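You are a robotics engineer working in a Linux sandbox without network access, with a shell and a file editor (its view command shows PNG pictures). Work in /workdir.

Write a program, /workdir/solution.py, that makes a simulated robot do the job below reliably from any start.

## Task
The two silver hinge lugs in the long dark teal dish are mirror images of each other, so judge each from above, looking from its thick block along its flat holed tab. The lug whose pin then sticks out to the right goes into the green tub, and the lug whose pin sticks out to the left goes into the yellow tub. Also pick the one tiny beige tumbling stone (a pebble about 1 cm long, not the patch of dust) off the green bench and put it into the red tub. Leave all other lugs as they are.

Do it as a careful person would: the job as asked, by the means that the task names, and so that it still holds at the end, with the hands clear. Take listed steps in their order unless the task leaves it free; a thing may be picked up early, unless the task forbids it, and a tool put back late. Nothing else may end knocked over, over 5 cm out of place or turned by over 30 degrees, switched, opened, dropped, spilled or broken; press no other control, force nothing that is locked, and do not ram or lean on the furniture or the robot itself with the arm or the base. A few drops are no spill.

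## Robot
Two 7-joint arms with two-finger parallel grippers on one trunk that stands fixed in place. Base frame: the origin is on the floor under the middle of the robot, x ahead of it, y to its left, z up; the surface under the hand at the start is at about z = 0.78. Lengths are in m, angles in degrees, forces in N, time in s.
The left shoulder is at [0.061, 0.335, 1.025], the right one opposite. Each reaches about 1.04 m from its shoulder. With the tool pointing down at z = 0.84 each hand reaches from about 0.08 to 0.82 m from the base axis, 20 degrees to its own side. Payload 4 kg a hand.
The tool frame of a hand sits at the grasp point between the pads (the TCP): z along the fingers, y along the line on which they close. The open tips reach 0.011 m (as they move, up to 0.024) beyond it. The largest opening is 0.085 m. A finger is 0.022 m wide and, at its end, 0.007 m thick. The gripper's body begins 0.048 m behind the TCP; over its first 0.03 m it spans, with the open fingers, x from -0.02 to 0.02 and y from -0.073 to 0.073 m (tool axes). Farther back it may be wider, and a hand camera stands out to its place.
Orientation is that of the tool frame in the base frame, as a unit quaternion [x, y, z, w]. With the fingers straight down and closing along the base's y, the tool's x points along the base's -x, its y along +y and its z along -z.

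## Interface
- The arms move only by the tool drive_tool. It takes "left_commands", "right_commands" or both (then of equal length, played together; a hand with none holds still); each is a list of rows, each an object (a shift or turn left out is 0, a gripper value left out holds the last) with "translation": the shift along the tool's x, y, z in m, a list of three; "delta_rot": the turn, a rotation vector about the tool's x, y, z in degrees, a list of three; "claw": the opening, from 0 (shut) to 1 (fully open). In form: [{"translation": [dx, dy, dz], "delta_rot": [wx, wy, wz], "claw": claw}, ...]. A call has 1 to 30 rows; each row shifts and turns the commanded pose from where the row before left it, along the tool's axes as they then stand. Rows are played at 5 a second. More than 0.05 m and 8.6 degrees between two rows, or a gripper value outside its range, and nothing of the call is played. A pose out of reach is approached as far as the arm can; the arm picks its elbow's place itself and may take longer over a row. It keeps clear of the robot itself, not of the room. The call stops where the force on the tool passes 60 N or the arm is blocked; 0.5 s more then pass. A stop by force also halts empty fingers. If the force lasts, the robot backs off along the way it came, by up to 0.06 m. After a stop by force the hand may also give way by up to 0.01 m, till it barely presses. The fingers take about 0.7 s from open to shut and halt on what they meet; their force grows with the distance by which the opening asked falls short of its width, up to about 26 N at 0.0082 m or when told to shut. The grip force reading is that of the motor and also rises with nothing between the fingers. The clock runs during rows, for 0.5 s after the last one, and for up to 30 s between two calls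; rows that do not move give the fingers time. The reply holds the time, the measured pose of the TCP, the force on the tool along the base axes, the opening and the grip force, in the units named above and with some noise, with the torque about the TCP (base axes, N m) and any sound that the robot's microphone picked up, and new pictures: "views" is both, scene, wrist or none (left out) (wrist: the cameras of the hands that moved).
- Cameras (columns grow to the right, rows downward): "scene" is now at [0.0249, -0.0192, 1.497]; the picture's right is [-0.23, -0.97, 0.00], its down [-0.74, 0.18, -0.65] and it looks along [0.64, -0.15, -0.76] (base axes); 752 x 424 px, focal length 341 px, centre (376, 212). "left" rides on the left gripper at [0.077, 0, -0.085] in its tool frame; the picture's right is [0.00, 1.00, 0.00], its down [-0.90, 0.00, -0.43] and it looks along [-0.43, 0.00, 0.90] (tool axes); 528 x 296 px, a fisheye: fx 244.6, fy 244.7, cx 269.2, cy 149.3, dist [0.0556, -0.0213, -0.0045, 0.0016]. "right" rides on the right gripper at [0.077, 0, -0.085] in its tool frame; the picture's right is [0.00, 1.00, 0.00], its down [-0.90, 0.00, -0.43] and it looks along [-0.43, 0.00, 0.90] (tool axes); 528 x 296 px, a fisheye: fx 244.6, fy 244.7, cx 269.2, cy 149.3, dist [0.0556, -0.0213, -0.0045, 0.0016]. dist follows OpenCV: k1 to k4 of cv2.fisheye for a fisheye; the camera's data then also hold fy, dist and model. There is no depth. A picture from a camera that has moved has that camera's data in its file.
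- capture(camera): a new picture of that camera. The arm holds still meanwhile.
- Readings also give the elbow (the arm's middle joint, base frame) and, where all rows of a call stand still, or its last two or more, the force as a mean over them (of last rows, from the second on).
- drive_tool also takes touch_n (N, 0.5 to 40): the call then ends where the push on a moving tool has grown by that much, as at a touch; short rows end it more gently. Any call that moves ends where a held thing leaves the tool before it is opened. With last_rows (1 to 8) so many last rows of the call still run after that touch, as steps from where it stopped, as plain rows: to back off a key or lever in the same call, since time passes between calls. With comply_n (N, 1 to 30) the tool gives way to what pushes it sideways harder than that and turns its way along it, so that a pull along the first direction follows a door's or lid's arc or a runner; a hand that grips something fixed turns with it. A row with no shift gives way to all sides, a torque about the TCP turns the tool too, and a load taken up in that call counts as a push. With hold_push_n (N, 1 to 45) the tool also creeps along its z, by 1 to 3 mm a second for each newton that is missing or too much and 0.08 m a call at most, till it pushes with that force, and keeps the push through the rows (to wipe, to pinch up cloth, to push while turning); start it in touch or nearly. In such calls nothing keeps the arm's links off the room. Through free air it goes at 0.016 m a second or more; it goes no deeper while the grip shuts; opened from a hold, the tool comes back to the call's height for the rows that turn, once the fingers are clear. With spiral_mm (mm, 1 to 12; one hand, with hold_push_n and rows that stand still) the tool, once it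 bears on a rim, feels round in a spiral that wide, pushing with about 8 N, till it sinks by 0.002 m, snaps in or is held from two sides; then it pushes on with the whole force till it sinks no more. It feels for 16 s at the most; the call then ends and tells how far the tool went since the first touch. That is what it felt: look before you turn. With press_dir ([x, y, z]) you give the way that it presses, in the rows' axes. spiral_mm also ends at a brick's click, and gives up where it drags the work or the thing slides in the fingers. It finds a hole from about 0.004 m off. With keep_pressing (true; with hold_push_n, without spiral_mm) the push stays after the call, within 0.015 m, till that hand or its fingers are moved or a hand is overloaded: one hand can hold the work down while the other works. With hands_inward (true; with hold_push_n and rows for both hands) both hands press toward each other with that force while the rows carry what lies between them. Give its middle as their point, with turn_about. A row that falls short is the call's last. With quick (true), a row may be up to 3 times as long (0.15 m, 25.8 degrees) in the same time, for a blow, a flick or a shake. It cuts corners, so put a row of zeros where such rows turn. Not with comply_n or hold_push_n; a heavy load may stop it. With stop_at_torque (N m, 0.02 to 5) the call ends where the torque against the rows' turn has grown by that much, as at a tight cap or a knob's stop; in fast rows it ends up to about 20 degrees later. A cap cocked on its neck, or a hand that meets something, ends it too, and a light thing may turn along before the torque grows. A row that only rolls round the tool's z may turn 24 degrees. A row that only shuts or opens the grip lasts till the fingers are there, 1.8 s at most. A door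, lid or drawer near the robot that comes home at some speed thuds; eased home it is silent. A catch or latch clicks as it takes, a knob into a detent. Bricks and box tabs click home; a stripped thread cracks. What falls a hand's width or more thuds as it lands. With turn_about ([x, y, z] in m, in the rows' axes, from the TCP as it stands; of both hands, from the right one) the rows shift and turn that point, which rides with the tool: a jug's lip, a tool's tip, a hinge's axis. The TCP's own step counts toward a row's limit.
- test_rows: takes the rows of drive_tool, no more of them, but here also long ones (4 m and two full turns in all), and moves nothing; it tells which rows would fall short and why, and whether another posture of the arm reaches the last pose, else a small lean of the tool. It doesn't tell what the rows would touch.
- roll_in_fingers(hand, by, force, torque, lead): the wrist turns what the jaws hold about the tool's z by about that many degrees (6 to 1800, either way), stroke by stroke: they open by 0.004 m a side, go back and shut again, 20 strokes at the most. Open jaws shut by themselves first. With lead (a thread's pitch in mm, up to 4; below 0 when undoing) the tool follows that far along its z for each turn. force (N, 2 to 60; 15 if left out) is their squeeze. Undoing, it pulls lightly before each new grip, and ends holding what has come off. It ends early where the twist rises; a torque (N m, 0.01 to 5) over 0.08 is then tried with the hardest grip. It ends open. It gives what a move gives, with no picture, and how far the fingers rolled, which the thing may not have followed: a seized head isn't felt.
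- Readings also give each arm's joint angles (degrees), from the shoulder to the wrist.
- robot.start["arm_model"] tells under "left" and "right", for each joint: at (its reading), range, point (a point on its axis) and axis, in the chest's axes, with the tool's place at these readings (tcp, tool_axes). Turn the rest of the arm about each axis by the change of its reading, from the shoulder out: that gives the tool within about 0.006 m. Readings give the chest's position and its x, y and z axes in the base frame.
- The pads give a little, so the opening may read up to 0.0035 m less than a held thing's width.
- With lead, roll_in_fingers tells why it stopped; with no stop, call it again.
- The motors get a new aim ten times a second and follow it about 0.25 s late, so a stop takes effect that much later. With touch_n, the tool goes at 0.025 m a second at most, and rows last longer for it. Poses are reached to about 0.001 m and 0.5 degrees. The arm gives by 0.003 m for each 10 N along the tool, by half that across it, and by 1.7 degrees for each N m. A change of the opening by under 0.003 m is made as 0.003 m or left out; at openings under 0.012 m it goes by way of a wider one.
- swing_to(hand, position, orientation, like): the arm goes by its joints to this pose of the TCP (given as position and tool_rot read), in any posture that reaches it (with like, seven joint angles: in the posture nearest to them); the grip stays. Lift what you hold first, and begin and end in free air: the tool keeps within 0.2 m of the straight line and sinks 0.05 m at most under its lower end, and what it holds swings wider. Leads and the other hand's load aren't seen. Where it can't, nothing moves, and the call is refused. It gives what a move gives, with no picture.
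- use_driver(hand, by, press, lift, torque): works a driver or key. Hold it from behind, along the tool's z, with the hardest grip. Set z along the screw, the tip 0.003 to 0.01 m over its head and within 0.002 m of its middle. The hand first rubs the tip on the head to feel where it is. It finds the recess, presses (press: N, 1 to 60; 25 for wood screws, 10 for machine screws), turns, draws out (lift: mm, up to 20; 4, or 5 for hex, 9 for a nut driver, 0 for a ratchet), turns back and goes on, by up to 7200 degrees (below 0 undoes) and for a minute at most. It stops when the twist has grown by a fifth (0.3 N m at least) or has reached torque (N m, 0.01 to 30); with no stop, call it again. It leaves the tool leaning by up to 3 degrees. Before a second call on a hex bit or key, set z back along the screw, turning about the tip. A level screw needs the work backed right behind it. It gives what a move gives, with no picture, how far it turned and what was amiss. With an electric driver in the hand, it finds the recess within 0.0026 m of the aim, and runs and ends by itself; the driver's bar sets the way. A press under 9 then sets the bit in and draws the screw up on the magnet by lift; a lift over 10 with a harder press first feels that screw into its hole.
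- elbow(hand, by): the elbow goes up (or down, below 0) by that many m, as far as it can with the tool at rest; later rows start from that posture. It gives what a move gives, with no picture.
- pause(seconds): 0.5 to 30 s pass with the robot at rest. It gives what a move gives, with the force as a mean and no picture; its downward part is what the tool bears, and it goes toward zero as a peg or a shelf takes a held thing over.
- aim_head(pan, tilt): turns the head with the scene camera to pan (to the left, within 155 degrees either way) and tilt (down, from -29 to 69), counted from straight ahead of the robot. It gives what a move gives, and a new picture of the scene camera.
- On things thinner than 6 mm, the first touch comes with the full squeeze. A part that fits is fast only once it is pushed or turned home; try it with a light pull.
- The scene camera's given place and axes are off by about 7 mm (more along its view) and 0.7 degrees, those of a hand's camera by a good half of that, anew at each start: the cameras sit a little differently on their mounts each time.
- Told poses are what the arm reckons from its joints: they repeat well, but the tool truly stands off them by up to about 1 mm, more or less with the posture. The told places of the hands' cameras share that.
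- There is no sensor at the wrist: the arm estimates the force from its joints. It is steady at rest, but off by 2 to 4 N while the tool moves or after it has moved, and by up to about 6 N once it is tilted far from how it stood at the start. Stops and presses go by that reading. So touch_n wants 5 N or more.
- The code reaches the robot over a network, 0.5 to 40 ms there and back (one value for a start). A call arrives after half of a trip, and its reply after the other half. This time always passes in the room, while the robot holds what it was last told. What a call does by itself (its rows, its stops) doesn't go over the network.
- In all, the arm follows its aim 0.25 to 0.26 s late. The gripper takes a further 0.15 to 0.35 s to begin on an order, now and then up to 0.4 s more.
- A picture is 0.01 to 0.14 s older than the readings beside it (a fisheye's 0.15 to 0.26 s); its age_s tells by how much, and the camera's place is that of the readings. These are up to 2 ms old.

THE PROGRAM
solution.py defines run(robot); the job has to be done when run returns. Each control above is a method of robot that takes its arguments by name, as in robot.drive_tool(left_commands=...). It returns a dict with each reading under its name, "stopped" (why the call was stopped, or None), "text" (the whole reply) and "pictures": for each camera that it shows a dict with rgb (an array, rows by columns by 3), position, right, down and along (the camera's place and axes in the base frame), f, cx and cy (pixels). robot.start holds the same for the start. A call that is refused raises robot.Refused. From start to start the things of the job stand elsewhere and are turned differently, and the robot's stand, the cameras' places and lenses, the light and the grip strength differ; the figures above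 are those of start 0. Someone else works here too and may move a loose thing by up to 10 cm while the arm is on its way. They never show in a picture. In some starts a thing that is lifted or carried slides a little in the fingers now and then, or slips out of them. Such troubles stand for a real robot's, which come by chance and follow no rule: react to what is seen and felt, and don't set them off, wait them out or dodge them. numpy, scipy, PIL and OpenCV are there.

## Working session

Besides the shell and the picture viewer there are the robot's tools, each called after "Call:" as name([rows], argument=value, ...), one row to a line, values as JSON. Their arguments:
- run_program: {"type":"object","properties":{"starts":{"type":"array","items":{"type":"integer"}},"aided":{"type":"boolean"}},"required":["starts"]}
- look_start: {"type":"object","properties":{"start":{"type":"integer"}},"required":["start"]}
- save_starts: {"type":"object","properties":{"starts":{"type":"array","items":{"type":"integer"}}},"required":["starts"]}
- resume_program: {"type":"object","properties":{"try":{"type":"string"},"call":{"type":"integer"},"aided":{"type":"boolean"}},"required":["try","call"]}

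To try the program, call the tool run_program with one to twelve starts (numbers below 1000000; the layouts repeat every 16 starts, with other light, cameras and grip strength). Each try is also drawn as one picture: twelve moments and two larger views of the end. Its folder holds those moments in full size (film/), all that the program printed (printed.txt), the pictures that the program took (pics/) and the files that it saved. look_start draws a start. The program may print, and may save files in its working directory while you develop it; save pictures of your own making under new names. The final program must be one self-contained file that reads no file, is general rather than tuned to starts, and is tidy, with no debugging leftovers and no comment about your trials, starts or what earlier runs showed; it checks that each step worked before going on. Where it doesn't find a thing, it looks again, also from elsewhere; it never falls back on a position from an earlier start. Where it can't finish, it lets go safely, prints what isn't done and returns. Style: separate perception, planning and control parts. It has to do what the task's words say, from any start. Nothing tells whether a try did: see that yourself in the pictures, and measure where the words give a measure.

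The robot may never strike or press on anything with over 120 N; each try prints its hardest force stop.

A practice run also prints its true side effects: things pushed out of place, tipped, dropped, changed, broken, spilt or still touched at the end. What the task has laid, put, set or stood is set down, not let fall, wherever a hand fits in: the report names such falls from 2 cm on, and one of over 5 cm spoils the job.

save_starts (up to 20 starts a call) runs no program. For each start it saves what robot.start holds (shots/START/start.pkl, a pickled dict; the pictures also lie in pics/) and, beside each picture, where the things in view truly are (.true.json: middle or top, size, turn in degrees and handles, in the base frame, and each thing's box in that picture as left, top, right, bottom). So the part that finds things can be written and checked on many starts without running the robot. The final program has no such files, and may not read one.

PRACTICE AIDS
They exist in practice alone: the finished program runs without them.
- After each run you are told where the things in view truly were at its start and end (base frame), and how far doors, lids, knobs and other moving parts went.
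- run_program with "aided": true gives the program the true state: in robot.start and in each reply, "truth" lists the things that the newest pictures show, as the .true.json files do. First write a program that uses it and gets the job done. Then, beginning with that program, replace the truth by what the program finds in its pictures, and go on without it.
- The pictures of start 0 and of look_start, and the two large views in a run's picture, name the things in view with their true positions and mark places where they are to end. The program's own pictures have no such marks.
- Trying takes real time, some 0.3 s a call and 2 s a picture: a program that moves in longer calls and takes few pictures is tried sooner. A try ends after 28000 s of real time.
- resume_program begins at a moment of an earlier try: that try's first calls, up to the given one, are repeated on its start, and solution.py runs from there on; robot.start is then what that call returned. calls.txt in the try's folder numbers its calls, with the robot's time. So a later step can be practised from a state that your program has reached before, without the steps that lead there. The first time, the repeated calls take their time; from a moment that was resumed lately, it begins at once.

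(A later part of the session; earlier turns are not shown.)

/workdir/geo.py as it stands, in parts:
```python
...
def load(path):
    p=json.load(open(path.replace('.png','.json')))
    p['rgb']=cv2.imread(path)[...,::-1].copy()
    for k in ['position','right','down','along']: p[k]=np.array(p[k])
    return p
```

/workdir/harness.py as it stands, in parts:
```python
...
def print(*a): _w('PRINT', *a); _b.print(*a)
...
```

```bash
cd /workdir && cat harness.py x_drop.py /tmp/show.sh sv.py ed.py; ls runs/028_start228 | head -20
```

```text
# ---------------- dev harness ----------------
import pickle as _pk, builtins as _b, traceback as _tb, time as _tm
_out = open('out.txt', 'w')
_log = []
def _w(*a): _b.print(*a, file=_out, flush=True)
def print(*a): _w('PRINT', *a); _b.print(*a)
class _Spy:
    def __init__(s, r): s._r = r; s.start = r.start; s.Refused = r.Refused
    def __getattr__(s, n):
        f = getattr(s._r, n)
        def g(**k):
            r = f(**k)
            h = 'left' if 'left_commands' in k else 'right'
            if n == 'drive_tool':
                _w('  drive', h[0], len(k[h + '_commands']), k.get('touch_n'), 't', r['time_s'], r[h + '_position'], 'w', r[h + '_gripper_width'], 'F', r[h + '_wrist_force'], 'j7', r[h + '_joint angles'][6], (r['stopped'] or '')[:75], r.get('sound') or '')
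            elif n == 'test_rows':
                if 'every row' not in r['text']: _w('  test', r['text'][:150])
            elif n == 'capture': s.last = r
            return r
        return g
def _wrap(owner, name, show):
    f = getattr(owner, name) if owner else globals()[name]
    def g(*a, **k):
        r = f(*a, **k); show(r, *a); return r
    if owner: setattr(owner, name, g)
    else: globals()[name] = g
def _P(p): return '%s (%.4f %.4f %.3f) yaw %.0f %.0fx%.0f s%.2f %s' % (p.kind, *p.xy, p.z, p.yaw, p.length * 1e3, p.width * 1e3, p.score, p.pin)
def _showview(r, job, xy):
    v, seen = r; T = job.arm.robot.last.get('truth')
    _log.append(dict(hand=job.arm.hand, picture=v.picture, tcp=v.shot.tcp, rotation=v.shot.rotation, opening=v.shot.opening, shift=v.shift, gains=job.cameras[job.arm.hand].gains, xy=xy, truth=T, vessels=[(x.name, x.xy, x.yaw, x.fit, x.doubt) for x in job.bench.vessels]))
    _w('VIEW', len(_log) - 1, np.round(xy, 3), 'yaw %.0f lean %.0f' % (job.arm.pose.yaw, np.linalg.norm(job.arm.pose.lean)), ' | '.join('%s (%.3f %.3f) %.0f f%.2f d%.0f' % (n[:3], *s.xy, s.yaw, s.fit, s.doubt * 1e3) for n, s in seen.items() if s))
_wrap(Job, 'view', _showview)
for _n in ('find_lugs', 'find_stones'): _wrap(None, _n, lambda r, *a: _w('   found', ' | '.join(map(_P, r))))
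_wrap(None, 'plan_grasps', lambda r, *a: _w('   plan_grasps', len(r), *(['best', r[0].pose.point.round(4), 'yaw %.0f' % r[0].pose.yaw, r[0].pose.lean.round(0), 'open %.3f cost %.2f clear %.3f' % (r[0].hold.opening, r[0].cost, a[-1].clearance(r[0].pose, r[0].hold.opening))] if r else [])))
_wrap(None, 'plan_set_downs', lambda r, *a: _w('   plan_set_downs', len(r), *(['best', r[0].point.round(4), 'yaw %.0f' % r[0].yaw, r[0].lean.round(0)] if r else [])))
_wrap(None, 'plan_shifts', lambda r, *a: _w('   plan_shifts', [(s.vessel.name, s.pose.point.round(3), s.step.round(3)) for s in r]))
_wrap(None, 'plan_drags', lambda r, *a: _w('   plan_drags', len(r), [(s.pose.point.round(3), round(s.pose.yaw), s.pose.lean, s.step.round(3), round(a[-1].clearance(s.pose.raised(0.0055), 0.0), 4)) for s in r[:1]]))
_wrap(Arm, 'feel_down', lambda r, *a: _w('   felt %.4f' % r))
_wrap(None, 'calibrate_mount', lambda r, *a: _w('   calib', (r[0] * 1e3).round(1), round(r[1], 2)))
#EXTRA
_run = run
def run(robot):
    try: _run(_Spy(robot))
    except BaseException: _w(_tb.format_exc()); raise
    finally: _pk.dump(_log, open('log.pkl', 'wb'))
import random as _rnd
_st = {'k': None, 'n': 0, 'seen': set()}
_take = Job.take
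def _take2(self, errand, a):
    _st['k'] = None
    if errand.label not in _st['seen']: _st['seen'].add(errand.label); _st['k'] = _rnd.SystemRandom().randint(1, 10)
    return _take(self, errand, a)
Job.take = _take2
_drive = Arm.drive
def _drive2(self, rows, **o):
    moving = [r for r in rows if 'delta_rot' in r]
    if self.holding and _st['k'] is not None and not o and len(moving) > 2:
        if _st['k'] < len(moving):
            k = _st['k']; _st['k'] = None
            rows = [dict(r) for r in moving[:k + 3]]; rows[k]['claw'] = 0.3
            self.holding = False; _drive(self, rows); _w('FORCED DROP', k); self.holding = True
            return _drive(self, [{'claw': 0.0}])
        _st['k'] -= len(moving)
    return _drive(self, rows, **o)
Arm.drive = _drive2
#!/bin/bash
cd /workdir; cut -c1-${W:-150} runs/$1/out.txt | sed 's/stopped in row/row/; s/(\(right\|left\) hand): the force.*//; s/j7 [-0-9.]*//; s/np.float64//; s/array//g'
import sys,pickle
sys.path.insert(0,'/workdir')
from devlib import *
def getview(d,i):
    v=pickle.load(open(d+'/log.pkl','rb'))[i]
    V=View(v['picture'],v['gains'],Shot(v['picture'],v['tcp'],v['rotation'],v['opening']),v['shift'])
    return V,[Vessel(*x) for x in v['vessels']],v
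if __name__=='__main__':
    ims=[];lab=[]
    for a in sys.argv[1:]:
        d,i=a.split(':')
        for k in i.split(','):
            V,_,_=getview('runs/'+d,int(k));ims.append(u8(V.rgb**0.8));lab.append(f'{d}:{k}')
    montage(ims,3 if len(ims)>4 else 2,'/tmp/o.png',labels=lab)
def sub(f,a,b):
    s=open(f).read(); assert s.count(a)==1,(f,a,s.count(a)); open(f,'w').write(s.replace(a,b))
def between(f,a,b,new):
    s=open(f).read(); i=s.index(a); j=s.index(b,i) if b else len(s); open(f,'w').write(s[:i]+new+s[j:])
calls.txt
film
film.png
log.pkl
out.txt
pics
printed.txt
solution.py
```

```bash
cd /workdir && grep -v '^  drive' runs/028_start228/out.txt | cut -c1-190 | head -70; cat runs/028_start228/printed.txt | tail -30 | cut -c1-200
```

```text
   calib [0.2 2.2 0.8] 0.39
   calib [ 3.4  1.8 -0.7] 0.44
VIEW 0 [ 0.707 -0.153] yaw 0 lean 6 gre (0.719 -0.131) 90 f0.77 d9 | yel (0.698 -0.297) 177 f0.73 d14
VIEW 1 [ 0.561 -0.291] yaw -0 lean 0 dis (0.559 -0.291) 90 f0.92 d3 | gre (0.723 -0.129) 93 f0.87 d12 | yel (0.700 -0.298) 178 f0.68 d18
VIEW 2 [ 0.559 -0.291] yaw -0 lean 0 dis (0.560 -0.291) 90 f0.93 d3 | gre (0.723 -0.129) 93 f0.87 d12 | yel (0.700 -0.299) 178 f0.70 d17
   found lug (0.5613 -0.2628 0.784) yaw -92 28x21 s0.97 right | lug (0.5604 -0.3225 0.784) yaw -90 28x21 s0.96 left
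VIEW 3 [ 0.561 -0.263] yaw -0 lean 0 dis (0.558 -0.290) 90 f0.90 d4
   found lug (0.5606 -0.2619 0.784) yaw -91 28x21 s0.97 right | lug (0.5597 -0.3221 0.784) yaw -87 28x21 s0.96 left
   plan_grasps 62 best [ 0.5606 -0.2619  0.8111] yaw -1 [0. 0.] open 0.022 cost 0.05 clear 0.012
   felt -0.0004
   plan_set_downs 84 best [ 0.7215 -0.1295  0.8089] yaw -1 [3. 1.]
  test right hand would fall short: row 1, 2 (row 1: joint 1 at its end (1 is at the shoulder); short by 0.015 m and 0.0 degrees; another posture of the arm 
  test right hand would fall short: row 1, 2 (row 1: joint 1 at its end (1 is at the shoulder); short by 0.015 m and 1.0 degrees; another posture of the arm 
  test right hand would fall short: row 1, 2 (row 1: joint 1 at its end (1 is at the shoulder); short by 0.015 m and 1.0 degrees; another posture of the arm 
  test right hand would fall short: row 5, 6 (row 5: joint 1 at its end (1 is at the shoulder); short by 0.014 m and 11.0 degrees; another posture of the arm
  test right hand would fall short: row 5, 6 (row 5: joint 1 at its end (1 is at the shoulder); short by 0.014 m and 11.0 degrees; another posture of the arm
  test right hand would fall short: row 5, 6 (row 5: joint 1 at its end (1 is at the shoulder); short by 0.015 m and 13.0 degrees; another posture of the arm
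  test right hand would fall short: row 1, 2 (row 1: joint 1 at its end (1 is at the shoulder); short by 0.01 m and 0.0 degrees; another posture of the arm r
  test right hand would fall short: row 1, 2 (row 1: joint 1 at its end (1 is at the shoulder); short by 0.019 m and 0.0 degrees; another posture of the arm 
  test right hand would fall short: row 1, 2 (row 1: joint 1 at its end (1 is at the shoulder); short by 0.015 m and 2.0 degrees; another posture of the arm 
  test right hand would fall short: row 4, 5 (row 4: joint 1 at its end (1 is at the shoulder); short by 0.015 m and 11.0 degrees; another posture of the arm
  test right hand would fall short: row 5, 6 (row 5: joint 1 at its end (1 is at the shoulder); short by 0.01 m and 7.0 degrees; another posture of the arm r
  test right hand would fall short: row 5, 6 (row 5: joint 1 at its end (1 is at the shoulder); short by 0.018 m and 15.0 degrees; another posture of the arm
  test right hand would fall short: row 1, 2 (row 1: joint 1 at its end (1 is at the shoulder); short by 0.022 m and 1.0 degrees; another posture of the arm 
  test right hand would fall short: row 1, 2 (row 1: joint 1 at its end (1 is at the shoulder); short by 0.01 m and 1.0 degrees; another posture of the arm r
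  test right hand would fall short: row 1, 2 (row 1: joint 1 at its end (1 is at the shoulder); short by 0.01 m and 0.0 degrees; another posture of the arm r
  test right hand would fall short: row 1, 2 (row 1: joint 1 at its end (1 is at the shoulder); short by 0.01 m and 1.0 degrees; another posture of the arm r
  test right hand would fall short: row 5, 6 (row 5: joint 1 at its end (1 is at the shoulder); short by 0.021 m and 16.0 degrees; another posture of the arm
  test right hand would fall short: row 5, 6 (row 5: joint 1 at its end (1 is at the shoulder); short by 0.01 m and 7.0 degrees; another posture of the arm r
  test right hand would fall short: row 1, 2 (row 1: joint 1 at its end (1 is at the shoulder); short by 0.008 m and 0.0 degrees; another posture of the arm 
  test right hand would fall short: row 1, 2 (row 1: joint 1 at its end (1 is at the shoulder); short by 0.01 m and 1.0 degrees; another posture of the arm r
  test right hand would fall short: row 5, 6 (row 5: joint 1 at its end (1 is at the shoulder); short by 0.009 m and 7.0 degrees; another posture of the arm 
  test right hand would fall short: row 6, 7 (row 6: joint 1 at its end (1 is at the shoulder); short by 0.01 m and 8.0 degrees; another posture of the arm r
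  test right hand would fall short: row 1, 2 (row 1: joint 1 at its end (1 is at the shoulder); short by 0.022 m and 2.0 degrees; another posture of the arm 
  test right hand would fall short: row 1, 2 (row 1: joint 1 at its end (1 is at the shoulder); short by 0.019 m and 1.0 degrees; another posture of the arm 
  test right hand would fall short: row 1 (row 1: joint 1 at its end (1 is at the shoulder); short by 0.004 m and 0.0 degrees; another posture of the arm rea
  test right hand would fall short: row 1, 2 (row 1: joint 1 at its end (1 is at the shoulder); short by 0.015 m and 2.0 degrees; another posture of the arm 
  test right hand would fall short: row 2, 3 (row 2: joint 1 at its end (1 is at the shoulder); short by 0.015 m and 3.0 degrees; another posture of the arm 
  test right hand would fall short: row 1, 2 (row 1: joint 1 at its end (1 is at the shoulder); short by 0.022 m and 1.0 degrees; another posture of the arm 
  test right hand would fall short: row 1, 2 (row 1: joint 1 at its end (1 is at the shoulder); short by 0.019 m and 1.0 degrees; another posture of the arm 
  test right hand would fall short: row 1 (row 1: joint 1 at its end (1 is at the shoulder); short by 0.004 m and 0.0 degrees; another posture of the arm rea
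  test right hand would fall short: row 1 (row 1: joint 1 at its end (1 is at the shoulder); short by 0.004 m and 0.0 degrees; another posture of the arm rea
  test right hand would fall short: row 1, 2 (row 1: joint 1 at its end (1 is at the shoulder); short by 0.008 m and 1.0 degrees; another posture of the arm 
  test right hand would fall short: row 1, 2 (row 1: joint 1 at its end (1 is at the shoulder); short by 0.008 m and 0.0 degrees; another posture of the arm 
  test right hand would fall short: row 1, 2 (row 1: joint 1 at its end (1 is at the shoulder); short by 0.014 m and 0.0 degrees; another posture of the arm 
  test right hand would fall short: row 1 (row 1: joint 1 at its end (1 is at the shoulder); short by 0.004 m and 0.0 degrees; another posture of the arm rea
  test right hand would fall short: row 2, 3 (row 2: joint 1, 7 at its end (1 is at the shoulder); short by 0.023 m and 5.0 degrees; another posture of the a
  test right hand would fall short: row 1, 2 (row 1: joint 1 at its end (1 is at the shoulder); short by 0.01 m and 1.0 degrees; another posture of the arm r
  test right hand would fall short: row 1, 2 (row 1: joint 1 at its end (1 is at the shoulder); short by 0.014 m and 1.0 degrees; another posture of the arm 
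FORCED DROP 5
PRINT the lug with its pin to the right: it slipped out of the fingers
VIEW 4 [ 0.688 -0.177] yaw 0 lean 3 gre (0.800 -0.117) 94 f0.83 d9 | yel (0.698 -0.298) -3 f0.85 d6
   found lug (0.6605 -0.1954 0.780) yaw -80 28x21 s0.98 right
VIEW 5 [ 0.661 -0.195] yaw 0 lean 0 dis (0.561 -0.287) 90 f0.58 d23 | yel (0.697 -0.298) -2 f0.93 d9
   found lug (0.6599 -0.1948 0.780) yaw -79 28x21 s0.98 right
   plan_grasps 254 best [ 0.6578 -0.1952  0.8063] yaw -79 [-8. -2.] open 0.033 cost 4.13 clear 0.016
VIEW 6 [ 0.66  -0.195] yaw -79 lean 0 dis (0.564 -0.288) 90 f0.93 d12 | gre (0.800 -0.120) 94 f0.91 d10
   found lug (0.6618 -0.1958 0.780) yaw -82 28x21 s0.98 right | lug (0.6788 -0.2580 0.784) yaw 173 15x10 s0.63 None
   plan_grasps 266 best [ 0.6597 -0.1961  0.8063] yaw -82 [-8. -1.] open 0.033 cost 3.84 clear 0.016
   felt -0.0005
   plan_set_downs 34 best [ 0.807  -0.1223  0.8122] yaw -7 [17.  5.]
  test right hand would fall short: row 3, 4 (row 3: joint 1 at its end (1 is at the shoulder); short by 0.049 m and 23.0 degrees; another posture of the arm
VIEW 7 [ 0.8  -0.12] yaw 8 lean 18 gre (0.797 -0.116) 94 f0.84 d8
   plan_set_downs 34 best [ 0.791  -0.1182  0.8103] yaw 8 [14.  4.]
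  test right hand would fall short: row 1, 2 (row 1: joint 1 at its end (1 is at the shoulder); short by 0.005 m and 3.0 degrees; another posture of the arm 
  test right hand would fall short: row 1, 2, 3, 4, 5, 6 (row 1: joint 1 at its end (1 is at the shoulder); short by 0.003 m and 17.0 degrees; another postur
  test right hand would fall short: row 1, 2 (row 1: joint 1 at its end (1 is at the shoulder); short by 0.01 m and 14.0 degrees; another posture of the arm 
  test right hand would fall short: row 1, 2, 3, 4, 5, 6 (row 1: joint 1 at its end (1 is at the shoulder); short by 0.002 m and 8.0 degrees; another posture
  test right hand would fall short: row 1, 2 (row 1: joint 1 at its end (1 is at the shoulder); short by 0.011 m and 0.0 degrees; another posture of the arm 
  test right hand would fall short: row 1, 2 (row 1: joint 1 at its end (1 is at the shoulder); short by 0.006 m and 14.0 degrees; another posture of the arm
the lug with its pin to the right: it slipped out of the fingers
the lug with its pin to the right: the right hand has no clear way down
the lug with its pin to the right: the right hand has no clear way down
the lug with its pin to the right: the right hand has no clear way down
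the lug with its pin to the right: the right hand has no clear way down
the lug with its pin to the right: the right hand has no clear way down
the lug with its pin to the right: the right hand has no clear way down
the lug with its pin to the right: the right hand has no clear way down
the lug with its pin to the right: the right hand has no clear way down
the lug with its pin to the right: the right hand has no clear way down
the lug with its pin to the left: it slipped out of the fingers
the stone: it slipped out of the fingers
the stone: the left hand has no clear way to the part
the stone: the left hand has no clear way to the part
the stone: the left hand has no clear way to the part
the stone: the left hand has no clear way to the part
the stone: the left hand has no clear way to the part
the stone: the left hand has no clear way to the part
the stone: the left hand has no clear way to the part
the stone: the left hand has no clear way to the part
the stone: the left hand has no clear way to the part
NOT DONE: set the lug with its pin to the right down in the green tub
Done: set the lug with its pin to the left down in the yellow tub
NOT DONE: set the stone down in the red tub
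```

View /workdir/runs/028_start228/film.png

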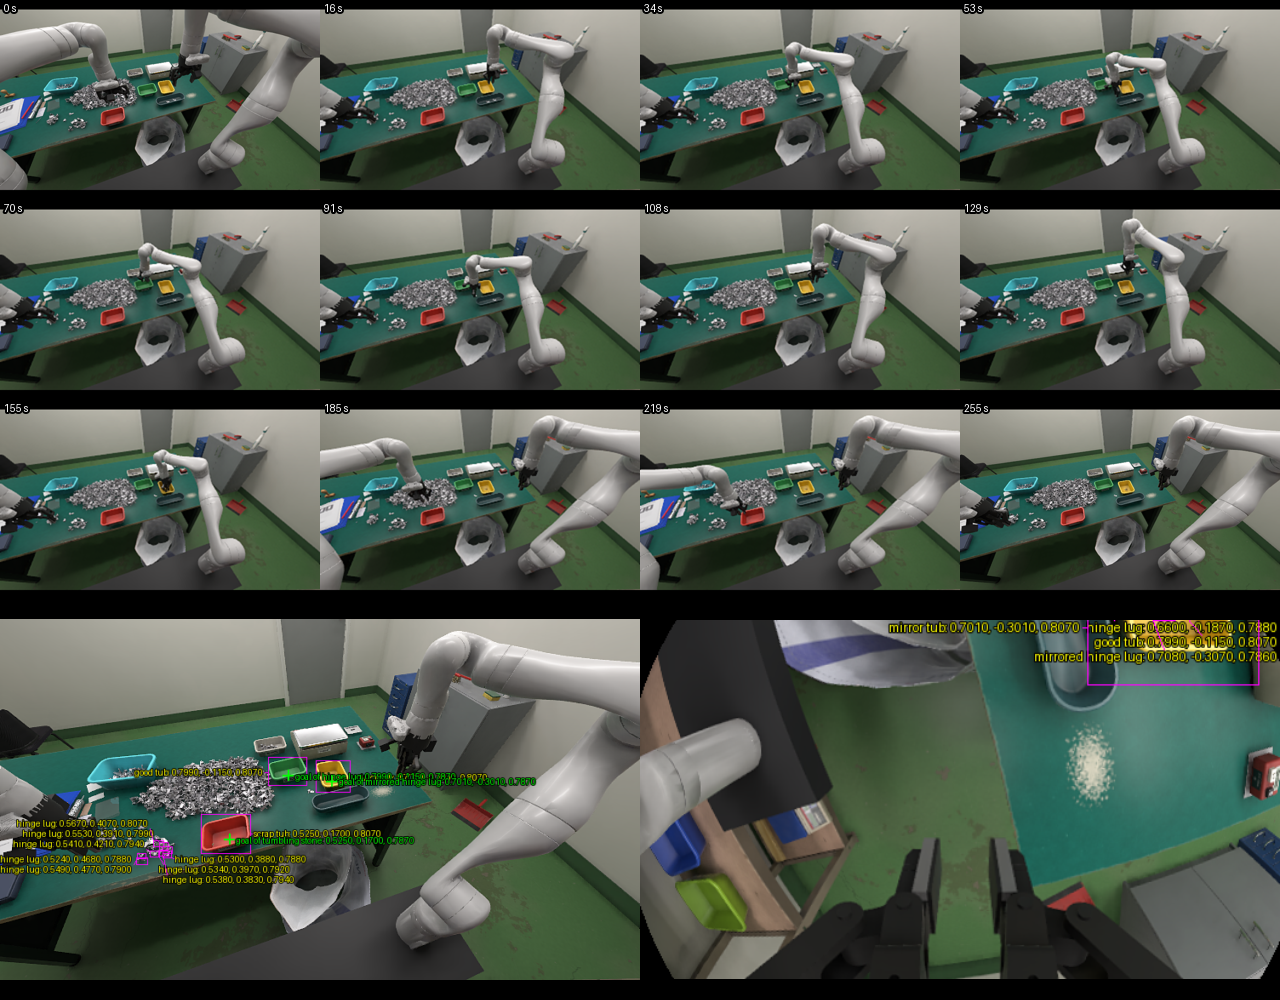

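```bash
cd /workdir && for d in runs/02[1-8]*; do n=$(grep -c 'joint 1' $d/out.txt); m=$(grep -c '^  test' $d/out.txt); [ $m -gt 0 ] && echo "$d j1:$n all:$m"; done; grep -h '^  test' runs/*/out.txt | sed 's/.*(row [0-9]*: //; s/;.*//; s/ (1 is.*//' | sort | uniq -c | sort -rn | head; python - <<'P'
import pickle
s=pickle.load(open('shots/0/start.pkl','rb'))
for h in('left','right'):
    m=s['arm_model'][h]; print(h); 
    for k in m: print(' ',k,m[k])
P
grep -n "joint" runs/028_start228/calls.txt | head -3; head -5 runs/028_start228/calls.txt | cut -c1-200
```

```text
runs/021_start204 j1:0 all:1
runs/021_start205 j1:0 all:1
runs/027_start220 j1:217 all:217
runs/027_start221 j1:0 all:1
runs/027_start224 j1:0 all:4
runs/028_start228 j1:345 all:345
runs/028_start231 j1:0 all:1
runs/028_start232 j1:0 all:1
    567 joint 1 at its end
     47 joint 4 at its end
     20 joint 7 at its end
      1 joint 6, 7 at its end
      1 joint 1, 7 at its end
left
  at [14.06, 20.88, -25.12, 72.41, 8.7, 88.54, 142.09]
  range [[-175.0, 175.0], [-126.0, 126.0], [-175.0, 175.0], [2.0, 145.0], [-175.0, 175.0], [-117.0, 117.0], [-175.0, 175.0]]
  point [[0.06, 0.33, -0.1284], [0.0613, 0.3352, 0.0], [0.1356, 0.3232, 0.1966], [0.2045, 0.3, 0.3941], [0.365, 0.1669, 0.3898], [0.4484, 0.1017, 0.3871], [0.4483, 0.1015, 0.2197]]
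  axis [[0.0, 0.0, -1.0], [0.2429, 0.97, 0.0], [0.3458, -0.0866, 0.9343], [0.6047, 0.782, -0.1513], [0.7885, -0.6146, -0.0252], [0.6148, 0.7887, -0.0001], [0.0002, -0.0003, -1.0]]
  slides [False, False, False, False, False, False, False]
  tcp [0.4483, 0.1014, 0.0776]
  tool_axes [[-1.0, 0.0005, -0.0002], [0.0005, 1.0, -0.0003], [0.0002, -0.0003, -1.0]]
right
  at [39.77, 24.96, 67.74, 81.24, -23.0, 88.88, -153.58]
  range [[-175.0, 175.0], [-126.0, 126.0], [-175.0, 175.0], [2.0, 145.0], [-175.0, 175.0], [-117.0, 117.0], [-175.0, 175.0]]
  point [[0.06, -0.33, -0.1284], [0.0634, -0.3341, 0.0], [0.1358, -0.2822, 0.1907], [0.2066, -0.2202, 0.379], [0.3958, -0.3076, 0.3723], [0.4907, -0.3546, 0.3702], [0.4907, -0.3544, 0.2027]]
  axis [[0.0, 0.0, 1.0], [-0.6397, 0.7686, 0.0], [-0.3244, -0.27, -0.9066], [0.4026, 0.8278, -0.3906], [-0.8954, 0.4449, 0.02], [0.445, 0.8955, 0.0001], [0.0003, -0.0002, 1.0]]
  slides [False, False, False, False, False, False, False]
  tcp [0.4907, -0.3543, 0.0607]
  tool_axes [[-1.0, 0.0, 0.0003], [0.0, 1.0, 0.0002], [-0.0003, 0.0002, -1.0]]
1 2.7 s test_rows
2 5.9 s drive_tool
3 6.0 s test_rows
4 9.7 s drive_tool
5 11.2 s drive_toolgrep: runs/023_start57/out.txt: No such file or directory
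grep: runs/023_start57/out.txt: No such file or directory
bash: [: -gt: unary operator expected
grep: runs/026_start211/out.txt: No such file or directory
grep: runs/026_start211/out.txt: No such file or directory
bash: [: -gt: unary operator expected
```

```bash
cd /workdir && python - <<'P'
import pickle,glob
for n in list(range(16)):
    s=pickle.load(open(f'shots/{n}/start.pkl','rb'))
    print(n,s['right_position'],s['right_joint angles'],s['right_elbow'],'|',s['left_position'],s['left_joint angles'])
P
cat feas2.py | head -60
```

```text
0 [0.4906, -0.3543, 1.0856] [39.8, 25.0, 67.7, 81.2, -23.0, 88.9, -153.6] [0.2072, -0.2199, 1.404] | [0.4484, 0.1012, 1.1026] [14.1, 20.9, -25.1, 72.4, 8.7, 88.5, 142.1]
1 [0.4582, -0.2923, 1.0848] [-43.4, 33.8, -85.1, 83.9, 33.7, 92.3, 140.5] [0.2188, -0.4949, 1.3779] | [0.4387, 0.1381, 1.0877] [1.1, 19.1, -37.0, 79.7, 11.4, 85.0, 142.5]
2 [0.418, -0.192, 1.092] [-23.5, 18.4, -61.1, 85.8, 16.1, 85.2, 142.4] [0.173, -0.3892, 1.4259] | [0.4477, 0.1079, 1.0737] [13.4, 20.6, -24.1, 78.0, 8.2, 83.2, 142.9]
3 [0.4253, -0.1743, 1.0849] [-14.7, 18.3, -52.2, 84.8, 14.5, 84.0, 142.4] [0.1809, -0.3701, 1.4259] | [0.4358, 0.1483, 1.1032] [4.2, 16.7, -29.9, 78.6, 8.2, 86.9, 146.5]
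4 [0.4783, -0.2596, 1.0551] [-34.4, 33.7, -75.7, 84.2, 32.7, 86.9, 139.5] [0.2429, -0.4681, 1.378] | [0.3703, 0.066, 1.1427] [24.9, 14.1, -21.0, 73.5, 5.0, 93.3, 134.9]
5 [0.4176, -0.1929, 1.1129] [-24.2, 18.2, -62.6, 82.5, 16.1, 88.8, 142.5] [0.1721, -0.3901, 1.4261] | [0.4233, 0.1805, 1.0967] [-9.6, 15.1, -42.3, 83.8, 10.2, 85.0, 147.4]
6 [0.4718, -0.2703, 1.0554] [-33.1, 26.4, -63.5, 85.8, 23.6, 82.3, 148.8] [0.2068, -0.437, 1.404] | [0.3592, 0.1121, 1.15] [26.6, 8.1, -11.1, 78.8, 1.6, 93.2, 142.4]
7 [0.4182, -0.1914, 1.1552] [-8.1, 12.9, -38.7, 74.7, 8.1, 95.2, 150.8] [0.1479, -0.3488, 1.436] | [0.4408, 0.1309, 1.1225] [8.4, 18.2, -28.2, 72.8, 8.5, 91.0, 144.8]
8 [0.4292, -0.1665, 1.0822] [-8.8, 17.7, -44.9, 84.1, 12.5, 83.3, 143.8] [0.1809, -0.356, 1.4271] | [0.4233, 0.1793, 1.1298] [-7.6, 14.4, -40.2, 78.0, 9.3, 90.9, 148.4]
9 [0.4765, -0.2623, 1.0664] [-32.6, 28.4, -67.2, 83.2, 26.2, 85.4, 145.9] [0.2189, -0.443, 1.3982] | [0.4341, 0.1514, 1.0962] [5.9, 16.0, -26.7, 80.3, 7.1, 85.4, 147.7]
10 [0.4147, -0.2001, 1.0964] [-29.4, 20.4, -69.6, 85.9, 19.0, 86.7, 139.9] [0.1781, -0.4082, 1.4209] | [0.4303, 0.1618, 1.1437] [5.4, 14.5, -26.1, 73.3, 6.4, 93.6, 149.6]
11 [0.4085, -0.2102, 1.1321] [-21.9, 12.5, -51.9, 81.5, 9.9, 90.6, 150.8] [0.137, -0.3689, 1.437] | [0.4367, 0.1444, 1.0509] [8.4, 17.4, -24.1, 86.5, 7.1, 77.6, 147.0]
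12 [0.4068, -0.2145, 1.0909] [-35.2, 20.1, -74.0, 88.8, 19.4, 85.6, 140.6] [0.1679, -0.4181, 1.422] | [0.4401, 0.1324, 1.1184] [7.5, 18.1, -29.0, 73.9, 8.6, 90.2, 144.8]
13 [0.4268, -0.1702, 1.0968] [-10.5, 17.2, -46.7, 82.3, 12.5, 85.9, 144.2] [0.1771, -0.3587, 1.4282] | [0.4157, 0.197, 1.1498] [-11.5, 12.5, -41.7, 76.5, 8.4, 93.9, 151.0]
14 [0.4565, -0.295, 1.054] [-43.9, 31.9, -79.8, 89.1, 31.5, 85.4, 143.0] [0.2092, -0.4882, 1.385] | [0.3694, 0.0696, 1.1314] [42.5, 12.3, 3.5, 76.8, -0.8, 90.9, 141.0]
15 [0.3893, -0.2456, 1.1251] [-48.9, 22.1, -89.9, 87.0, 22.2, 92.5, 140.1] [0.151, -0.453, 1.417] | [0.4526, 0.0808, 1.1079] [18.9, 22.6, -21.8, 68.5, 8.2, 90.4, 141.0]
exec(open('feas.py').read().split('for v,inside,kind in')[0])
import devlib
for v,kind in [(ves[0],'lug'),(ves[1],'lug')]:
    R=Reach('right',0,-320,25)
    for k in range(16):
        p=sample(v,1,kind);O=Obstacles(p.xy,ves,none)
        devlib.LEAST_CLEARANCE=0.002;g=plan_grasps(R,p,O)
        if g: continue
        devlib.LEAST_CLEARANCE=0.001;g1=plan_grasps(R,p,O)
        devlib.LEAST_CLEARANCE=0.002;devlib.WRIST_REACH=2;g2=plan_grasps(R,p,O);devlib.WRIST_REACH=0.7
        print(v.name,(turned(p.xy-v.xy,-v.yaw)*1e3).round(),round(wrapped(p.yaw-v.yaw,180)),p.width,'centre to wall %.0f'%(-(v.outside(p.xy,0.0)+v.shape.wall)*1e3),len(g1),len(g2))
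```

```bash
cd /workdir && python - <<'P'
import pickle,glob,os
for n in sorted(int(x) for x in os.listdir('shots')):
    s=pickle.load(open(f'shots/{n}/start.pkl','rb'))
    r,l=s['right_joint angles'],s['left_joint angles']
    f=lambda a:' '.join('%4.0f'%x for x in a)
    if n>=16: print(n,n%16,f(r),'|',f(l))
P
grep -m3 'drive' runs/028_start228/out.txt | cut -c1-170;  grep -m3 'drive' runs/027_start220/out.txt | cut -c1-170
```

```text
41 9  -32   21  -73   86   20   88  140 |   -6   16  -41   74   10   94  147
100 4   33   31   66   80  -28   87 -148 |   24   24  -16   68    6   89  141
101 5  -17   14  -49   80   10   91  149 |   -7   22  -48   86   16   80  138
102 6  -38   29  -74   83   28   88  146 |  -10   18  -47   84   13   83  143
103 7  -43   32  -79   90   32   84  143 |    2   20  -36   83   12   80  142
104 8  -10   19  -48   84   14   83  142 |    2   22  -39   82   14   80  139
105 9  -37   31  -77   79   30   93  143 |   -7   13  -38   74    8   95  150
106 10  -40   21  -81   82   20   94  141 |   30    9   -7   80    1   92  142
107 11   -3   14  -34   74    8   94  150 |   21    7  -16   80    2   94  143
108 12  -23   17  -60   83   15   88  144 |    6   20  -31   83   10   80  143
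109 13  -34   31  -74   80   29   90  143 |   -1   12  -27   88    5   82  154
110 14  -37   39  -80   80   39   92  141 |   28   13  -16   75    4   92  137
111 15  -22   13  -51   88   10   84  150 |   15   22  -23   80    9   80  142
112 0  116  -36   76   90   35   98  142 |    6   22  -34   81   12   81  140
113 1  -42   30  -78   83   29   90  145 |   -8   21  -50   82   16   84  139
114 2  -20   13  -52   80   10   92  150 |    3   20  -37   79   12   85  141
115 3  -48   18  -84   86   18   92  145 |    8   16  -24   83    7   82  148
116 4  -37   22  -80   83   21   93  139 |   27   24  -13   60    5   97  142
117 5  -22   13  -52   86   10   86  151 |   26    7  -10   80    1   93  143
118 6  -35   20  -74   88   19   87  141 |   36   12   -4   74    1   95  140
119 7  -38   30  -77   82   30   91  144 |    8   16  -25   74    6   92  148
120 8   -7   17  -42   86   12   81  145 |    8   18  -29   71    9   93  144
121 9  -34   34  -79   81   34   91  139 |   -4   20  -42   87   14   78  141
122 10  -29   18  -64   90   16   82  144 |   10   18  -25   70    7   93  146
123 11  -46   25  -93   83   26   98  136 |    0   18  -38   75   11   91  144
124 12  -30   28  -65   81   26   86  146 |   12   18  -24   70    7   93  146
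125 13  -41   26  -88   87   26   92  134 |   -0   17  -35   82   10   84  146
126 14  -50   32  -88   87   32   92  144 |   35    9   -3   79    0   92  142
127 15  -52   32  -88   88   32   90  145 |    1   22  -40   82   14   81  139
128 0  120  -31   69   92   29   98  131 |   36   17  -10   84    3   79  135
129 1  -44   32  -80   90   32   85  143 |    5   18  -32   72    9   93  145
130 2  -20   18  -58   83   15   87  143 |   -8   17  -44   81   12   87  145
131 3  -15   16  -49   82   12   88  146 |    5   12  -23   78    5   90  152
132 4  -34   20  -74   88   20   87  140 |    3   19  -34   76   10   88  143
133 5  -40   26  -69   87   24   84  150 |   -4   13  -32   88    7   81  152
134 6  -27   18  -63   89   16   83  144 |   -8   14  -40   78    9   91  149
135 7  -48   23  -90   87   23   93  139 |    2   17  -31   86    9   79  146
136 8  -40   21  -81   84   20   92  141 |  -20   20  -62   78   17   93  140
137 9    0   16  -34   77    9   90  147 |    4   16  -29   76    8   90  148
138 10  -21   14  -54   80   12   91  148 |   -2   16  -35   84   10   82  146
139 11  -28   29  -63   84   26   82  145 |   -4   20  -43   86   14   79  140
140 12  -47   18  -83   86   18   92  145 |    6   14  -25   78    6   89  150
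141 13  -28   17  -64   86   15   87  144 |    7   14  -23   78    6   89  151
142 14  -45   32  -81   88   32   87  143 |    7   17  -28   74    8   91  146
143 15  -43   33  -82   86   33   89  142 |   35   12   -5   77    1   91  140
144 0  -51   20  -91   82   20   97  143 |   27   24  -13   62    5   94  142
145 1   42   21   67   81  -20   90 -156 |    5   19  -33   71   10   93  144
146 2  -25   12  -54   81   10   91  151 |    2   16  -31   85    8   81  147
147 3  -18   25  -48   82   19   81  150 |   37    8    0   78   -0   94  144
148 4  -40   27  -88   88   27   91  133 |   30   10   -9   76    2   94  141
149 5  -42   34  -85   83   34   93  140 |    1   16  -34   78    9   89  146
150 6  127  -31   72   86   30  103  129 |    6   12  -22   74    4   95  153
151 7  -18   13  -49   76   10   95  150 |   -9   16  -43   82   11   86  146
152 8  -30   29  -67   81   27   87  145 |  -21   20  -62   83   18   88  140
153 9  -38   24  -84   84   24   93  136 |  -21   23  -65   86   21   84  136
154 10  -40   35  -84   83   34   92  139 |  -18   22  -61   84   20   85  137
155 11  -36   34  -78   84   33   89  139 |   13   21  -25   79    9   82  142
156 12  -23   13  -52   90   10   82  150 |    5   18  -30   86    9   78  145
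157 13   -4   15  -37   77    9   91  148 |  -11   12  -39   87    8   83  152
158 14  -30   17  -65   86   15   87  145 |   14   21  -25   75    9   86  142
159 15  126  -30   72   86   29  102  131 |    7   17  -27   73    8   92  147
  drive l 11 None t 5.9 [0.4198, 0.4203, 1.0503] w 0.0851 F [-0.3, -0.4, 0.1] j7 175.3  
  drive r 12 None t 9.7 [0.7106, -0.1591, 0.9894] w 0.0851 F [2.2, -0.1, -1.3] j7 144.5  
  drive r 1 None t 11.2 [0.7105, -0.1587, 0.9899] w 0.022 F [1.5, 0.5, -1.6] j7 144.5  
  drive l 11 None t 6.6 [0.4204, 0.4202, 1.0502] w 0.0851 F [-2.7, -1.7, -1.0] j7 175.3  
  drive r 13 None t 14.8 [0.7353, -0.1271, 0.9891] w 0.0851 F [-0.3, -3.2, 0.4] j7 143.3  
  drive r 3 None t 16.4 [0.7359, -0.1261, 0.9896] w 0.0851 F [0.2, -0.6, 0.5] j7 141.5  
```

Call:
save_starts(starts=[220,228])

```text
shots/220: start.pkl, pics/000_scene.true.json, pics/000_right.true.json, pics/000_left.true.json
shots/228: start.pkl, pics/000_scene.true.json, pics/000_right.true.json, pics/000_left.true.json
```

```bash
cd /workdir && python - <<'P'
import pickle,glob,os
for n in (220,228,112,128,150,159,100,145):
    s=pickle.load(open(f'shots/{n}/start.pkl','rb'))
    r,l=s['right_joint angles'],s['left_joint angles']
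    f=lambda a:' '.join('%4.0f'%x for x in a)
    print(n,n%16,f(r),'|',f(l), s['right_elbow'], s['right_position'])
P
grep -h '^  test' runs/028_start228/out.txt | head -1; grep -v '^  drive' runs/027_start220/out.txt | grep -v '^  test' | cut -c1-150 | head -40; grep -c 'joint 1' runs/0[01]*/out.txt runs/020*/out.txt 2>/dev/null| grep -v ':0'
```

```text
220 12  119  -28   71   88   26  101  135 |   35    9   -3   79    0   92  142 [0.16, -0.492, 1.4001] [0.3735, -0.2694, 1.1525]
228 4  122  -28   72   87   27  101  133 |   23   23  -15   76    6   82  143 [0.1719, -0.4889, 1.398] [0.3795, -0.2606, 1.151]
112 0  116  -36   76   90   35   98  142 |    6   22  -34   81   12   81  140 [0.174, -0.5432, 1.3689] [0.4173, -0.3482, 1.1066]
128 0  120  -31   69   92   29   98  131 |   36   17  -10   84    3   79  135 [0.172, -0.508, 1.389] [0.3719, -0.2709, 1.1291]
150 6  127  -31   72   86   30  103  129 |    6   12  -22   74    4   95  153 [0.1969, -0.494, 1.3881] [0.3843, -0.2528, 1.1534]
159 15  126  -30   72   86   29  102  131 |    7   17  -27   73    8   92  147 [0.1858, -0.4903, 1.3931] [0.3829, -0.2546, 1.1542]
100 4   33   31   66   80  -28   87 -148 |   24   24  -16   68    6   89  141 [0.2508, -0.2191, 1.3831] [0.5215, -0.3782, 1.0558]
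145 1   42   21   67   81  -20   90 -156 |    5   19  -33   71   10   93  144 [0.1841, -0.2299, 1.4139] [0.4754, -0.3501, 1.1025]
  test right hand would fall short: row 1, 2 (row 1: joint 1 at its end (1 is at the shoulder); short by 0.015 m and 0.0 degrees; another posture of the arm 
   calib [-0.7 -0.6  3.6] 0.27
   calib [ 4.6  1.2 -1.8] 0.25
VIEW 0 [ 0.754 -0.112] yaw 0 lean 13 dis (0.610 -0.290) 90 f0.45 d31 | gre (0.769 -0.132) 90 f0.81 d8 | yel (0.792 -0.360) 43 f0.76 d19
VIEW 1 [ 0.58 -0.36] yaw 15 lean 0 dis (0.609 -0.296) 90 f0.94 d7 | yel (0.801 -0.359) 71 f0.45 d34
VIEW 2 [ 0.609 -0.296] yaw 0 lean 0 dis (0.609 -0.293) 90 f0.93 d3 | gre (0.769 -0.131) 91 f0.88 d12 | yel (0.792 -0.363) 51 f0.48 d33
VIEW 3 [ 0.609 -0.293] yaw 0 lean 0 dis (0.609 -0.292) 90 f0.92 d3 | gre (0.770 -0.131) 92 f0.88 d12 | yel (0.791 -0.362) 50 f0.50 d32
   found lug (0.6103 -0.2635 0.784) yaw -93 28x21 s0.96 right | lug (0.6091 -0.3233 0.784) yaw -89 28x21 s0.92 left
VIEW 4 [ 0.61  -0.264] yaw 0 lean 0 dis (0.608 -0.291) 90 f0.90 d4
   found lug (0.6101 -0.2622 0.784) yaw -90 28x21 s0.96 right | lug (0.6092 -0.3223 0.784) yaw -89 28x21 s0.96 left
   plan_grasps 62 best [ 0.6101 -0.2622  0.8111] yaw 0 [0. 0.] open 0.022 cost 0.01 clear 0.013
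   felt -0.0004
FORCED DROP 3
PRINT the lug with its pin to the right: it slipped out of the fingers
VIEW 5 [ 0.61  -0.262] yaw 0 lean 0 dis (0.609 -0.292) 90 f0.92 d4 | gre (0.769 -0.131) 92 f0.86 d11 | yel (0.789 -0.361) 54 f0.48 d33
   found lug (0.5887 -0.2956 0.784) yaw 90 28x21 s0.92 right | lug (0.6094 -0.3234 0.784) yaw -89 28x21 s0.92 left
VIEW 6 [ 0.589 -0.296] yaw 0 lean 0 dis (0.608 -0.292) 90 f0.89 d4 | gre (0.765 -0.131) 89 f0.60 d38
   found lug (0.5885 -0.2943 0.784) yaw 88 28x21 s0.94 right | lug (0.6096 -0.3216 0.784) yaw -91 28x21 s0.97 left
   plan_grasps 14 best [ 0.5905 -0.2944  0.813 ] yaw -2 [14. -0.] open 0.022 cost 9.31 clear 0.003
   felt 0.0003
   plan_set_downs 87 best [ 0.7643 -0.132   0.8109] yaw -2 [12.  3.]
VIEW 7 [ 0.769 -0.131] yaw -2 lean 12 gre (0.766 -0.131) 90 f0.88 d7 | yel (0.799 -0.335) 140 f0.51 d48
   plan_set_downs 97 best [ 0.7618 -0.1328  0.8109] yaw -2 [12.  3.]
   felt 0.0034
VIEW 8 [ 0.766 -0.131] yaw -1 lean 12 gre (0.766 -0.132) 90 f0.87 d6 | yel (0.799 -0.336) 140 f0.52 d46
   found lug (0.7575 -0.1316 0.784) yaw 88 28x21 s0.96 right
VIEW 9 [ 0.792 -0.36 ] yaw -0 lean 15 gre (0.769 -0.132) 89 f0.86 d12 | yel (0.786 -0.359) 45 f0.81 d8
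VIEW 10 [ 0.608 -0.292] yaw -0 lean 0 dis (0.609 -0.292) 90 f0.93 d3 | gre (0.771 -0.132) 93 f0.87 d12 | yel (0.792 -0.362) 51 f0.47 d33
VIEW 11 [ 0.609 -0.322] yaw 0 lean 0 dis (0.608 -0.293) 90 f0.93 d4 | gre (0.770 -0.131) 90 f0.89 d13 | yel (0.792 -0.364) 54 f0.52 d30
   found lug (0.6086 -0.3233 0.784) yaw -89 28x21 s0.95 left
VIEW 12 [ 0.609 -0.323] yaw 0 lean 0 dis (0.608 -0.292) 90 f0.87 d4 | gre (0.764 -0.131) 89 f0.66 d40
   found lug (0.6088 -0.3218 0.784) yaw -91 28x21 s0.98 left
   plan_grasps 60 best [ 0.6088 -0.3218  0.8111] yaw -1 [0. 0.] open 0.022 cost 0.01 clear 0.013
   felt -0.0003
   plan_set_downs 90 best [ 0.796  -0.3585  0.8117] yaw -46 [12. -0.]
FORCED DROP 4
PRINT the lug with its pin to the left: it slipped out of the fingers
VIEW 13 [ 0.74  -0.348] yaw -15 lean 9 gre (0.769 -0.133) 92 f0.87 d11 | yel (0.785 -0.358) 46 f0.89 d6
   found lug (0.6953 -0.3446 0.780) yaw -100 28x21 s0.96 left
VIEW 14 [ 0.695 -0.345] yaw -15 lean 0 dis (0.610 -0.292) 90 f0.56 d21 | gre (0.769 -0.132) 90 f0.87 d18
   found lug (0.6951 -0.3434 0.780) yaw -101 28x21 s0.97 left
runs/010_start46/out.txt:2
runs/015_start46/out.txt:4
```

```bash
cd /workdir && for r in 230 231; do echo == $r; grep -v '^  drive' runs/028_start$r/out.txt | grep -v '^  test' | grep -v found | sed 's/np.float64//g; s/array//g' | sed 's/ | gre[^|]*//; s/ dis ([^|]*//' | cut -c1-200 | awk '/VIEW/ && !/yel/ {next} {print}' | head -48; done
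```

```text
== 230
   calib [ 4.2 -1.1 -3.7] 0.26
   calib [ 5.7  1.8 -4.3] 0.44
VIEW 0 [ 0.759 -0.14 ] yaw 0 lean 12 gre (0.770 -0.128) 91 f0.80 d8 | yel (0.767 -0.333) 115 f0.87 d10
VIEW 1 [ 0.613 -0.287] yaw 0 lean 0| yel (0.767 -0.334) 111 f0.65 d21
VIEW 2 [ 0.609 -0.288] yaw 0 lean 0| yel (0.768 -0.335) 111 f0.65 d21
   plan_grasps 62 best [ 0.6103 -0.2598  0.8111] yaw -1 [0. 0.] open 0.022 cost 0.22 clear 0.012
   felt -0.0003
   plan_set_downs 88 best [ 0.7652 -0.1295  0.8108] yaw -1 [12.  3.]
FORCED DROP 0
PRINT the lug with its pin to the right: it slipped out of the fingers
VIEW 4 [ 0.653 -0.224] yaw -0 lean 0| yel (0.758 -0.397) 115 f0.87 d10
   plan_grasps 178 best [ 0.6105 -0.2648  0.8072] yaw 1 [0. 0.] open 0.034 cost 2.78 clear 0.012
   plan_grasps 215 best [ 0.6083 -0.265   0.8062] yaw -1 [0. 0.] open 0.042 cost 3.68 clear 0.013
   felt -0.0002
   plan_set_downs 64 best [ 0.7642 -0.1246  0.8107] yaw -1 [11.  3.]
   plan_set_downs 73 best [ 0.7612 -0.1298  0.8107] yaw -1 [12.  3.]
   felt -0.0001
VIEW 9 [ 0.758 -0.397] yaw -0 lean 9 yel (0.757 -0.397) 115 f0.84 d5
VIEW 10 [ 0.608 -0.287] yaw 0 lean 0| yel (0.757 -0.399) 113 f0.84 d11
VIEW 11 [ 0.61 -0.32] yaw -0 lean 0| yel (0.757 -0.395) 113 f0.75 d15
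   plan_grasps 62 best [ 0.6095 -0.3198  0.8111] yaw -1 [0. 0.] open 0.022 cost 0.26 clear 0.013
   felt -0.0003
   plan_set_downs 86 best [ 0.7545 -0.397   0.8097] yaw 14 [ 6. -1.]
FORCED DROP 2
PRINT the lug with its pin to the left: it slipped out of the fingers
VIEW 13 [ 0.691 -0.362] yaw -0 lean 3| yel (0.754 -0.397) 115 f0.85 d6
VIEW 14 [ 0.679 -0.347] yaw -30 lean 0| yel (0.753 -0.395) 116 f0.53 d28
   plan_grasps 0
   plan_shifts [('yellow tub', ([ 0.748, -0.396,  0.834]), ([ 0.037, -0.08 ])), ('yellow tub', ([ 0.747, -0.397,  0.835]), ([0.062, 0.028])), ('dish', ([ 0.61 , -0.29 ,  0.821]), ([-0.051, -0.001]))]
   plan_drags 0 []
PRINT the lug with its pin to the left: the fingers had no room, so the yellow tub was drawn aside
VIEW 15 [ 0.679 -0.346] yaw -30 lean 0| yel (0.765 -0.422) 118 f0.87 d7
   plan_grasps 6 best [ 0.6852 -0.3467  0.8071] yaw -34 [  1. -11.] open 0.042 cost 12.63 clear 0.004
   felt -0.0006
PRINT the lug with its pin to the left: the fingers shut to 0 mm, which is no good grip
VIEW 17 [ 0.68  -0.346] yaw -15 lean 0| yel (0.764 -0.422) 117 f0.88 d7
   plan_grasps 0
   plan_shifts [('dish', ([ 0.61 , -0.29 ,  0.821]), ([-0.051, -0.   ]))]
   plan_drags 176 [(([ 0.679, -0.346,  0.808]), -30, ([ 0., -8.]), ([0.016, 0.028]), (0.0072))]
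PRINT the lug with its pin to the left: the fingers had no room, so the dish was drawn aside
VIEW 19 [ 0.679 -0.349] yaw -15 lean 0| yel (0.764 -0.422) 117 f0.87 d7
   plan_grasps 158 best [ 0.6727 -0.3455  0.8022] yaw -28 [0. 0.] open 0.042 cost 6.10 clear 0.008
   felt -0.0001
   plan_set_downs 43 best [ 0.7757 -0.4218  0.8101] yaw -148 [ 9. -1.]
VIEW 21 [ 0.764 -0.422] yaw -148 lean 9| yel (0.771 -0.421) 116 f0.89 d5
   plan_set_downs 38 best [ 0.7829 -0.4209  0.8101] yaw -148 [ 9. -1.]
   felt 0.0003
VIEW 22 [ 0.771 -0.421] yaw -148 lean 3| yel (0.770 -0.422) 117 f0.87 d4
== 231
   calib [ 0.5 -0.7 -1.4] 0.29
   calib [3.  1.6 3.8] 0.33
VIEW 0 [ 0.756 -0.096] yaw 0 lean 15 gre (0.766 -0.081) 91 f0.85 d6 | yel (0.743 -0.288) 106 f0.62 d24
VIEW 1 [ 0.607 -0.241] yaw -0 lean 0| yel (0.746 -0.287) 106 f0.67 d19
VIEW 2 [ 0.607 -0.24 ] yaw 0 lean 0| yel (0.745 -0.288) 106 f0.73 d16
   plan_grasps 62 best [ 0.6086 -0.2107  0.8111] yaw -1 [0. 0.] open 0.022 cost 0.24 clear 0.012
   felt -0.0008
   plan_set_downs 67 best [ 0.7618 -0.0824  0.811 ] yaw -1 [11.  4.]
FORCED DROP 0
PRINT the lug with its pin to the right: it slipped out of the fingers
VIEW 4 [ 0.655 -0.172] yaw 0 lean 0| yel (0.745 -0.342) 106 f0.81 d12
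   plan_grasps 42 best [ 0.5962 -0.1949  0.8067] yaw 0 [0. 0.] open 0.038 cost 8.99 clear 0.004
   felt -0.0007
   plan_set_downs 42 best [ 0.7614 -0.0824  0.8113] yaw -0 [14.  5.]
   plan_set_downs 42 best [ 0.7616 -0.0818  0.8106] yaw -0 [11.  4.]
   felt -0.0007
VIEW 8 [ 0.745 -0.342] yaw 0 lean 9 yel (0.745 -0.343) 105 f0.81 d7
VIEW 10 [ 0.608 -0.271] yaw -0 lean 0| yel (0.748 -0.342) 107 f0.62 d22
   plan_grasps 62 best [ 0.6074 -0.2705  0.8111] yaw 2 [0. 0.] open 0.022 cost 0.32 clear 0.013
   felt -0.0009
   plan_set_downs 90 best [ 0.7436 -0.3434  0.8087] yaw 2 [ 3. -0.]
FORCED DROP 1
PRINT the lug with its pin to the left: it slipped out of the fingers
VIEW 12 [ 0.676 -0.307] yaw -0 lean 0| yel (0.743 -0.342) 105 f0.82 d7
VIEW 13 [ 0.667 -0.315] yaw 15 lean 0| yel (0.751 -0.350) 103 f0.46 d31
   plan_grasps 0
   plan_shifts [('yellow tub', ([ 0.738, -0.342,  0.834]), ([0.066, 0.017])), ('dish', ([ 0.608, -0.241,  0.821]), ([-0.051, -0.001]))]
   plan_drags 0 []
PRINT the lug with its pin to the left: the fingers had no room, so the yellow tub was drawn aside
VIEW 14 [ 0.666 -0.312] yaw 0 lean 0| yel (0.769 -0.334) 102 f0.87 d6
   plan_grasps 28 best [ 0.6748 -0.3163  0.8059] yaw 7 [-1.  8.] open 0.041 cost 10.52 clear 0.007
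   felt -0.0008
   plan_set_downs 26 best [ 0.7673 -0.3345  0.8077] yaw 7 [6. 0.]
VIEW 16 [ 0.769 -0.334] yaw 7 lean 6 gre (0.769 -0.084) 89 f0.88 d23 | yel (0.768 -0.337) 103 f0.80 d9
   plan_set_downs 28 best [ 0.7656 -0.337   0.8083] yaw 22 [ 6. -0.]
   felt 0.0062
VIEW 17 [ 0.768 -0.337] yaw -8 lean 9 gre (0.769 -0.082) 89 f0.41 d49 | yel (0.768 -0.335) 103 f0.87 d6
   plan_grasps 484 best [0.6688 0.354  0.8041] yaw 18 [0. 0.] open 0.022 cost 0.80 clear 0.034
   felt -0.0009
FORCED DROP 1
PRINT the stone: it slipped out of the fingers
   plan_grasps 239 best [0.6682 0.3529 0.8041] yaw 14 [0. 0.] open 0.022 cost 0.35 clear 0.034
   felt -0.0008
   plan_set_downs 108 best [0.5738 0.2199 0.8082] yaw 14 [ 0. -0.]
   plan_set_downs 108 best [0.5705 0.2196 0.8082] yaw 14 [ 0. -0.]
   felt -0.0007
PRINT Done: set the lug with its pin to the right down in the green tub
PRINT Done: set the lug with its pin to the left down in the yellow tub
```

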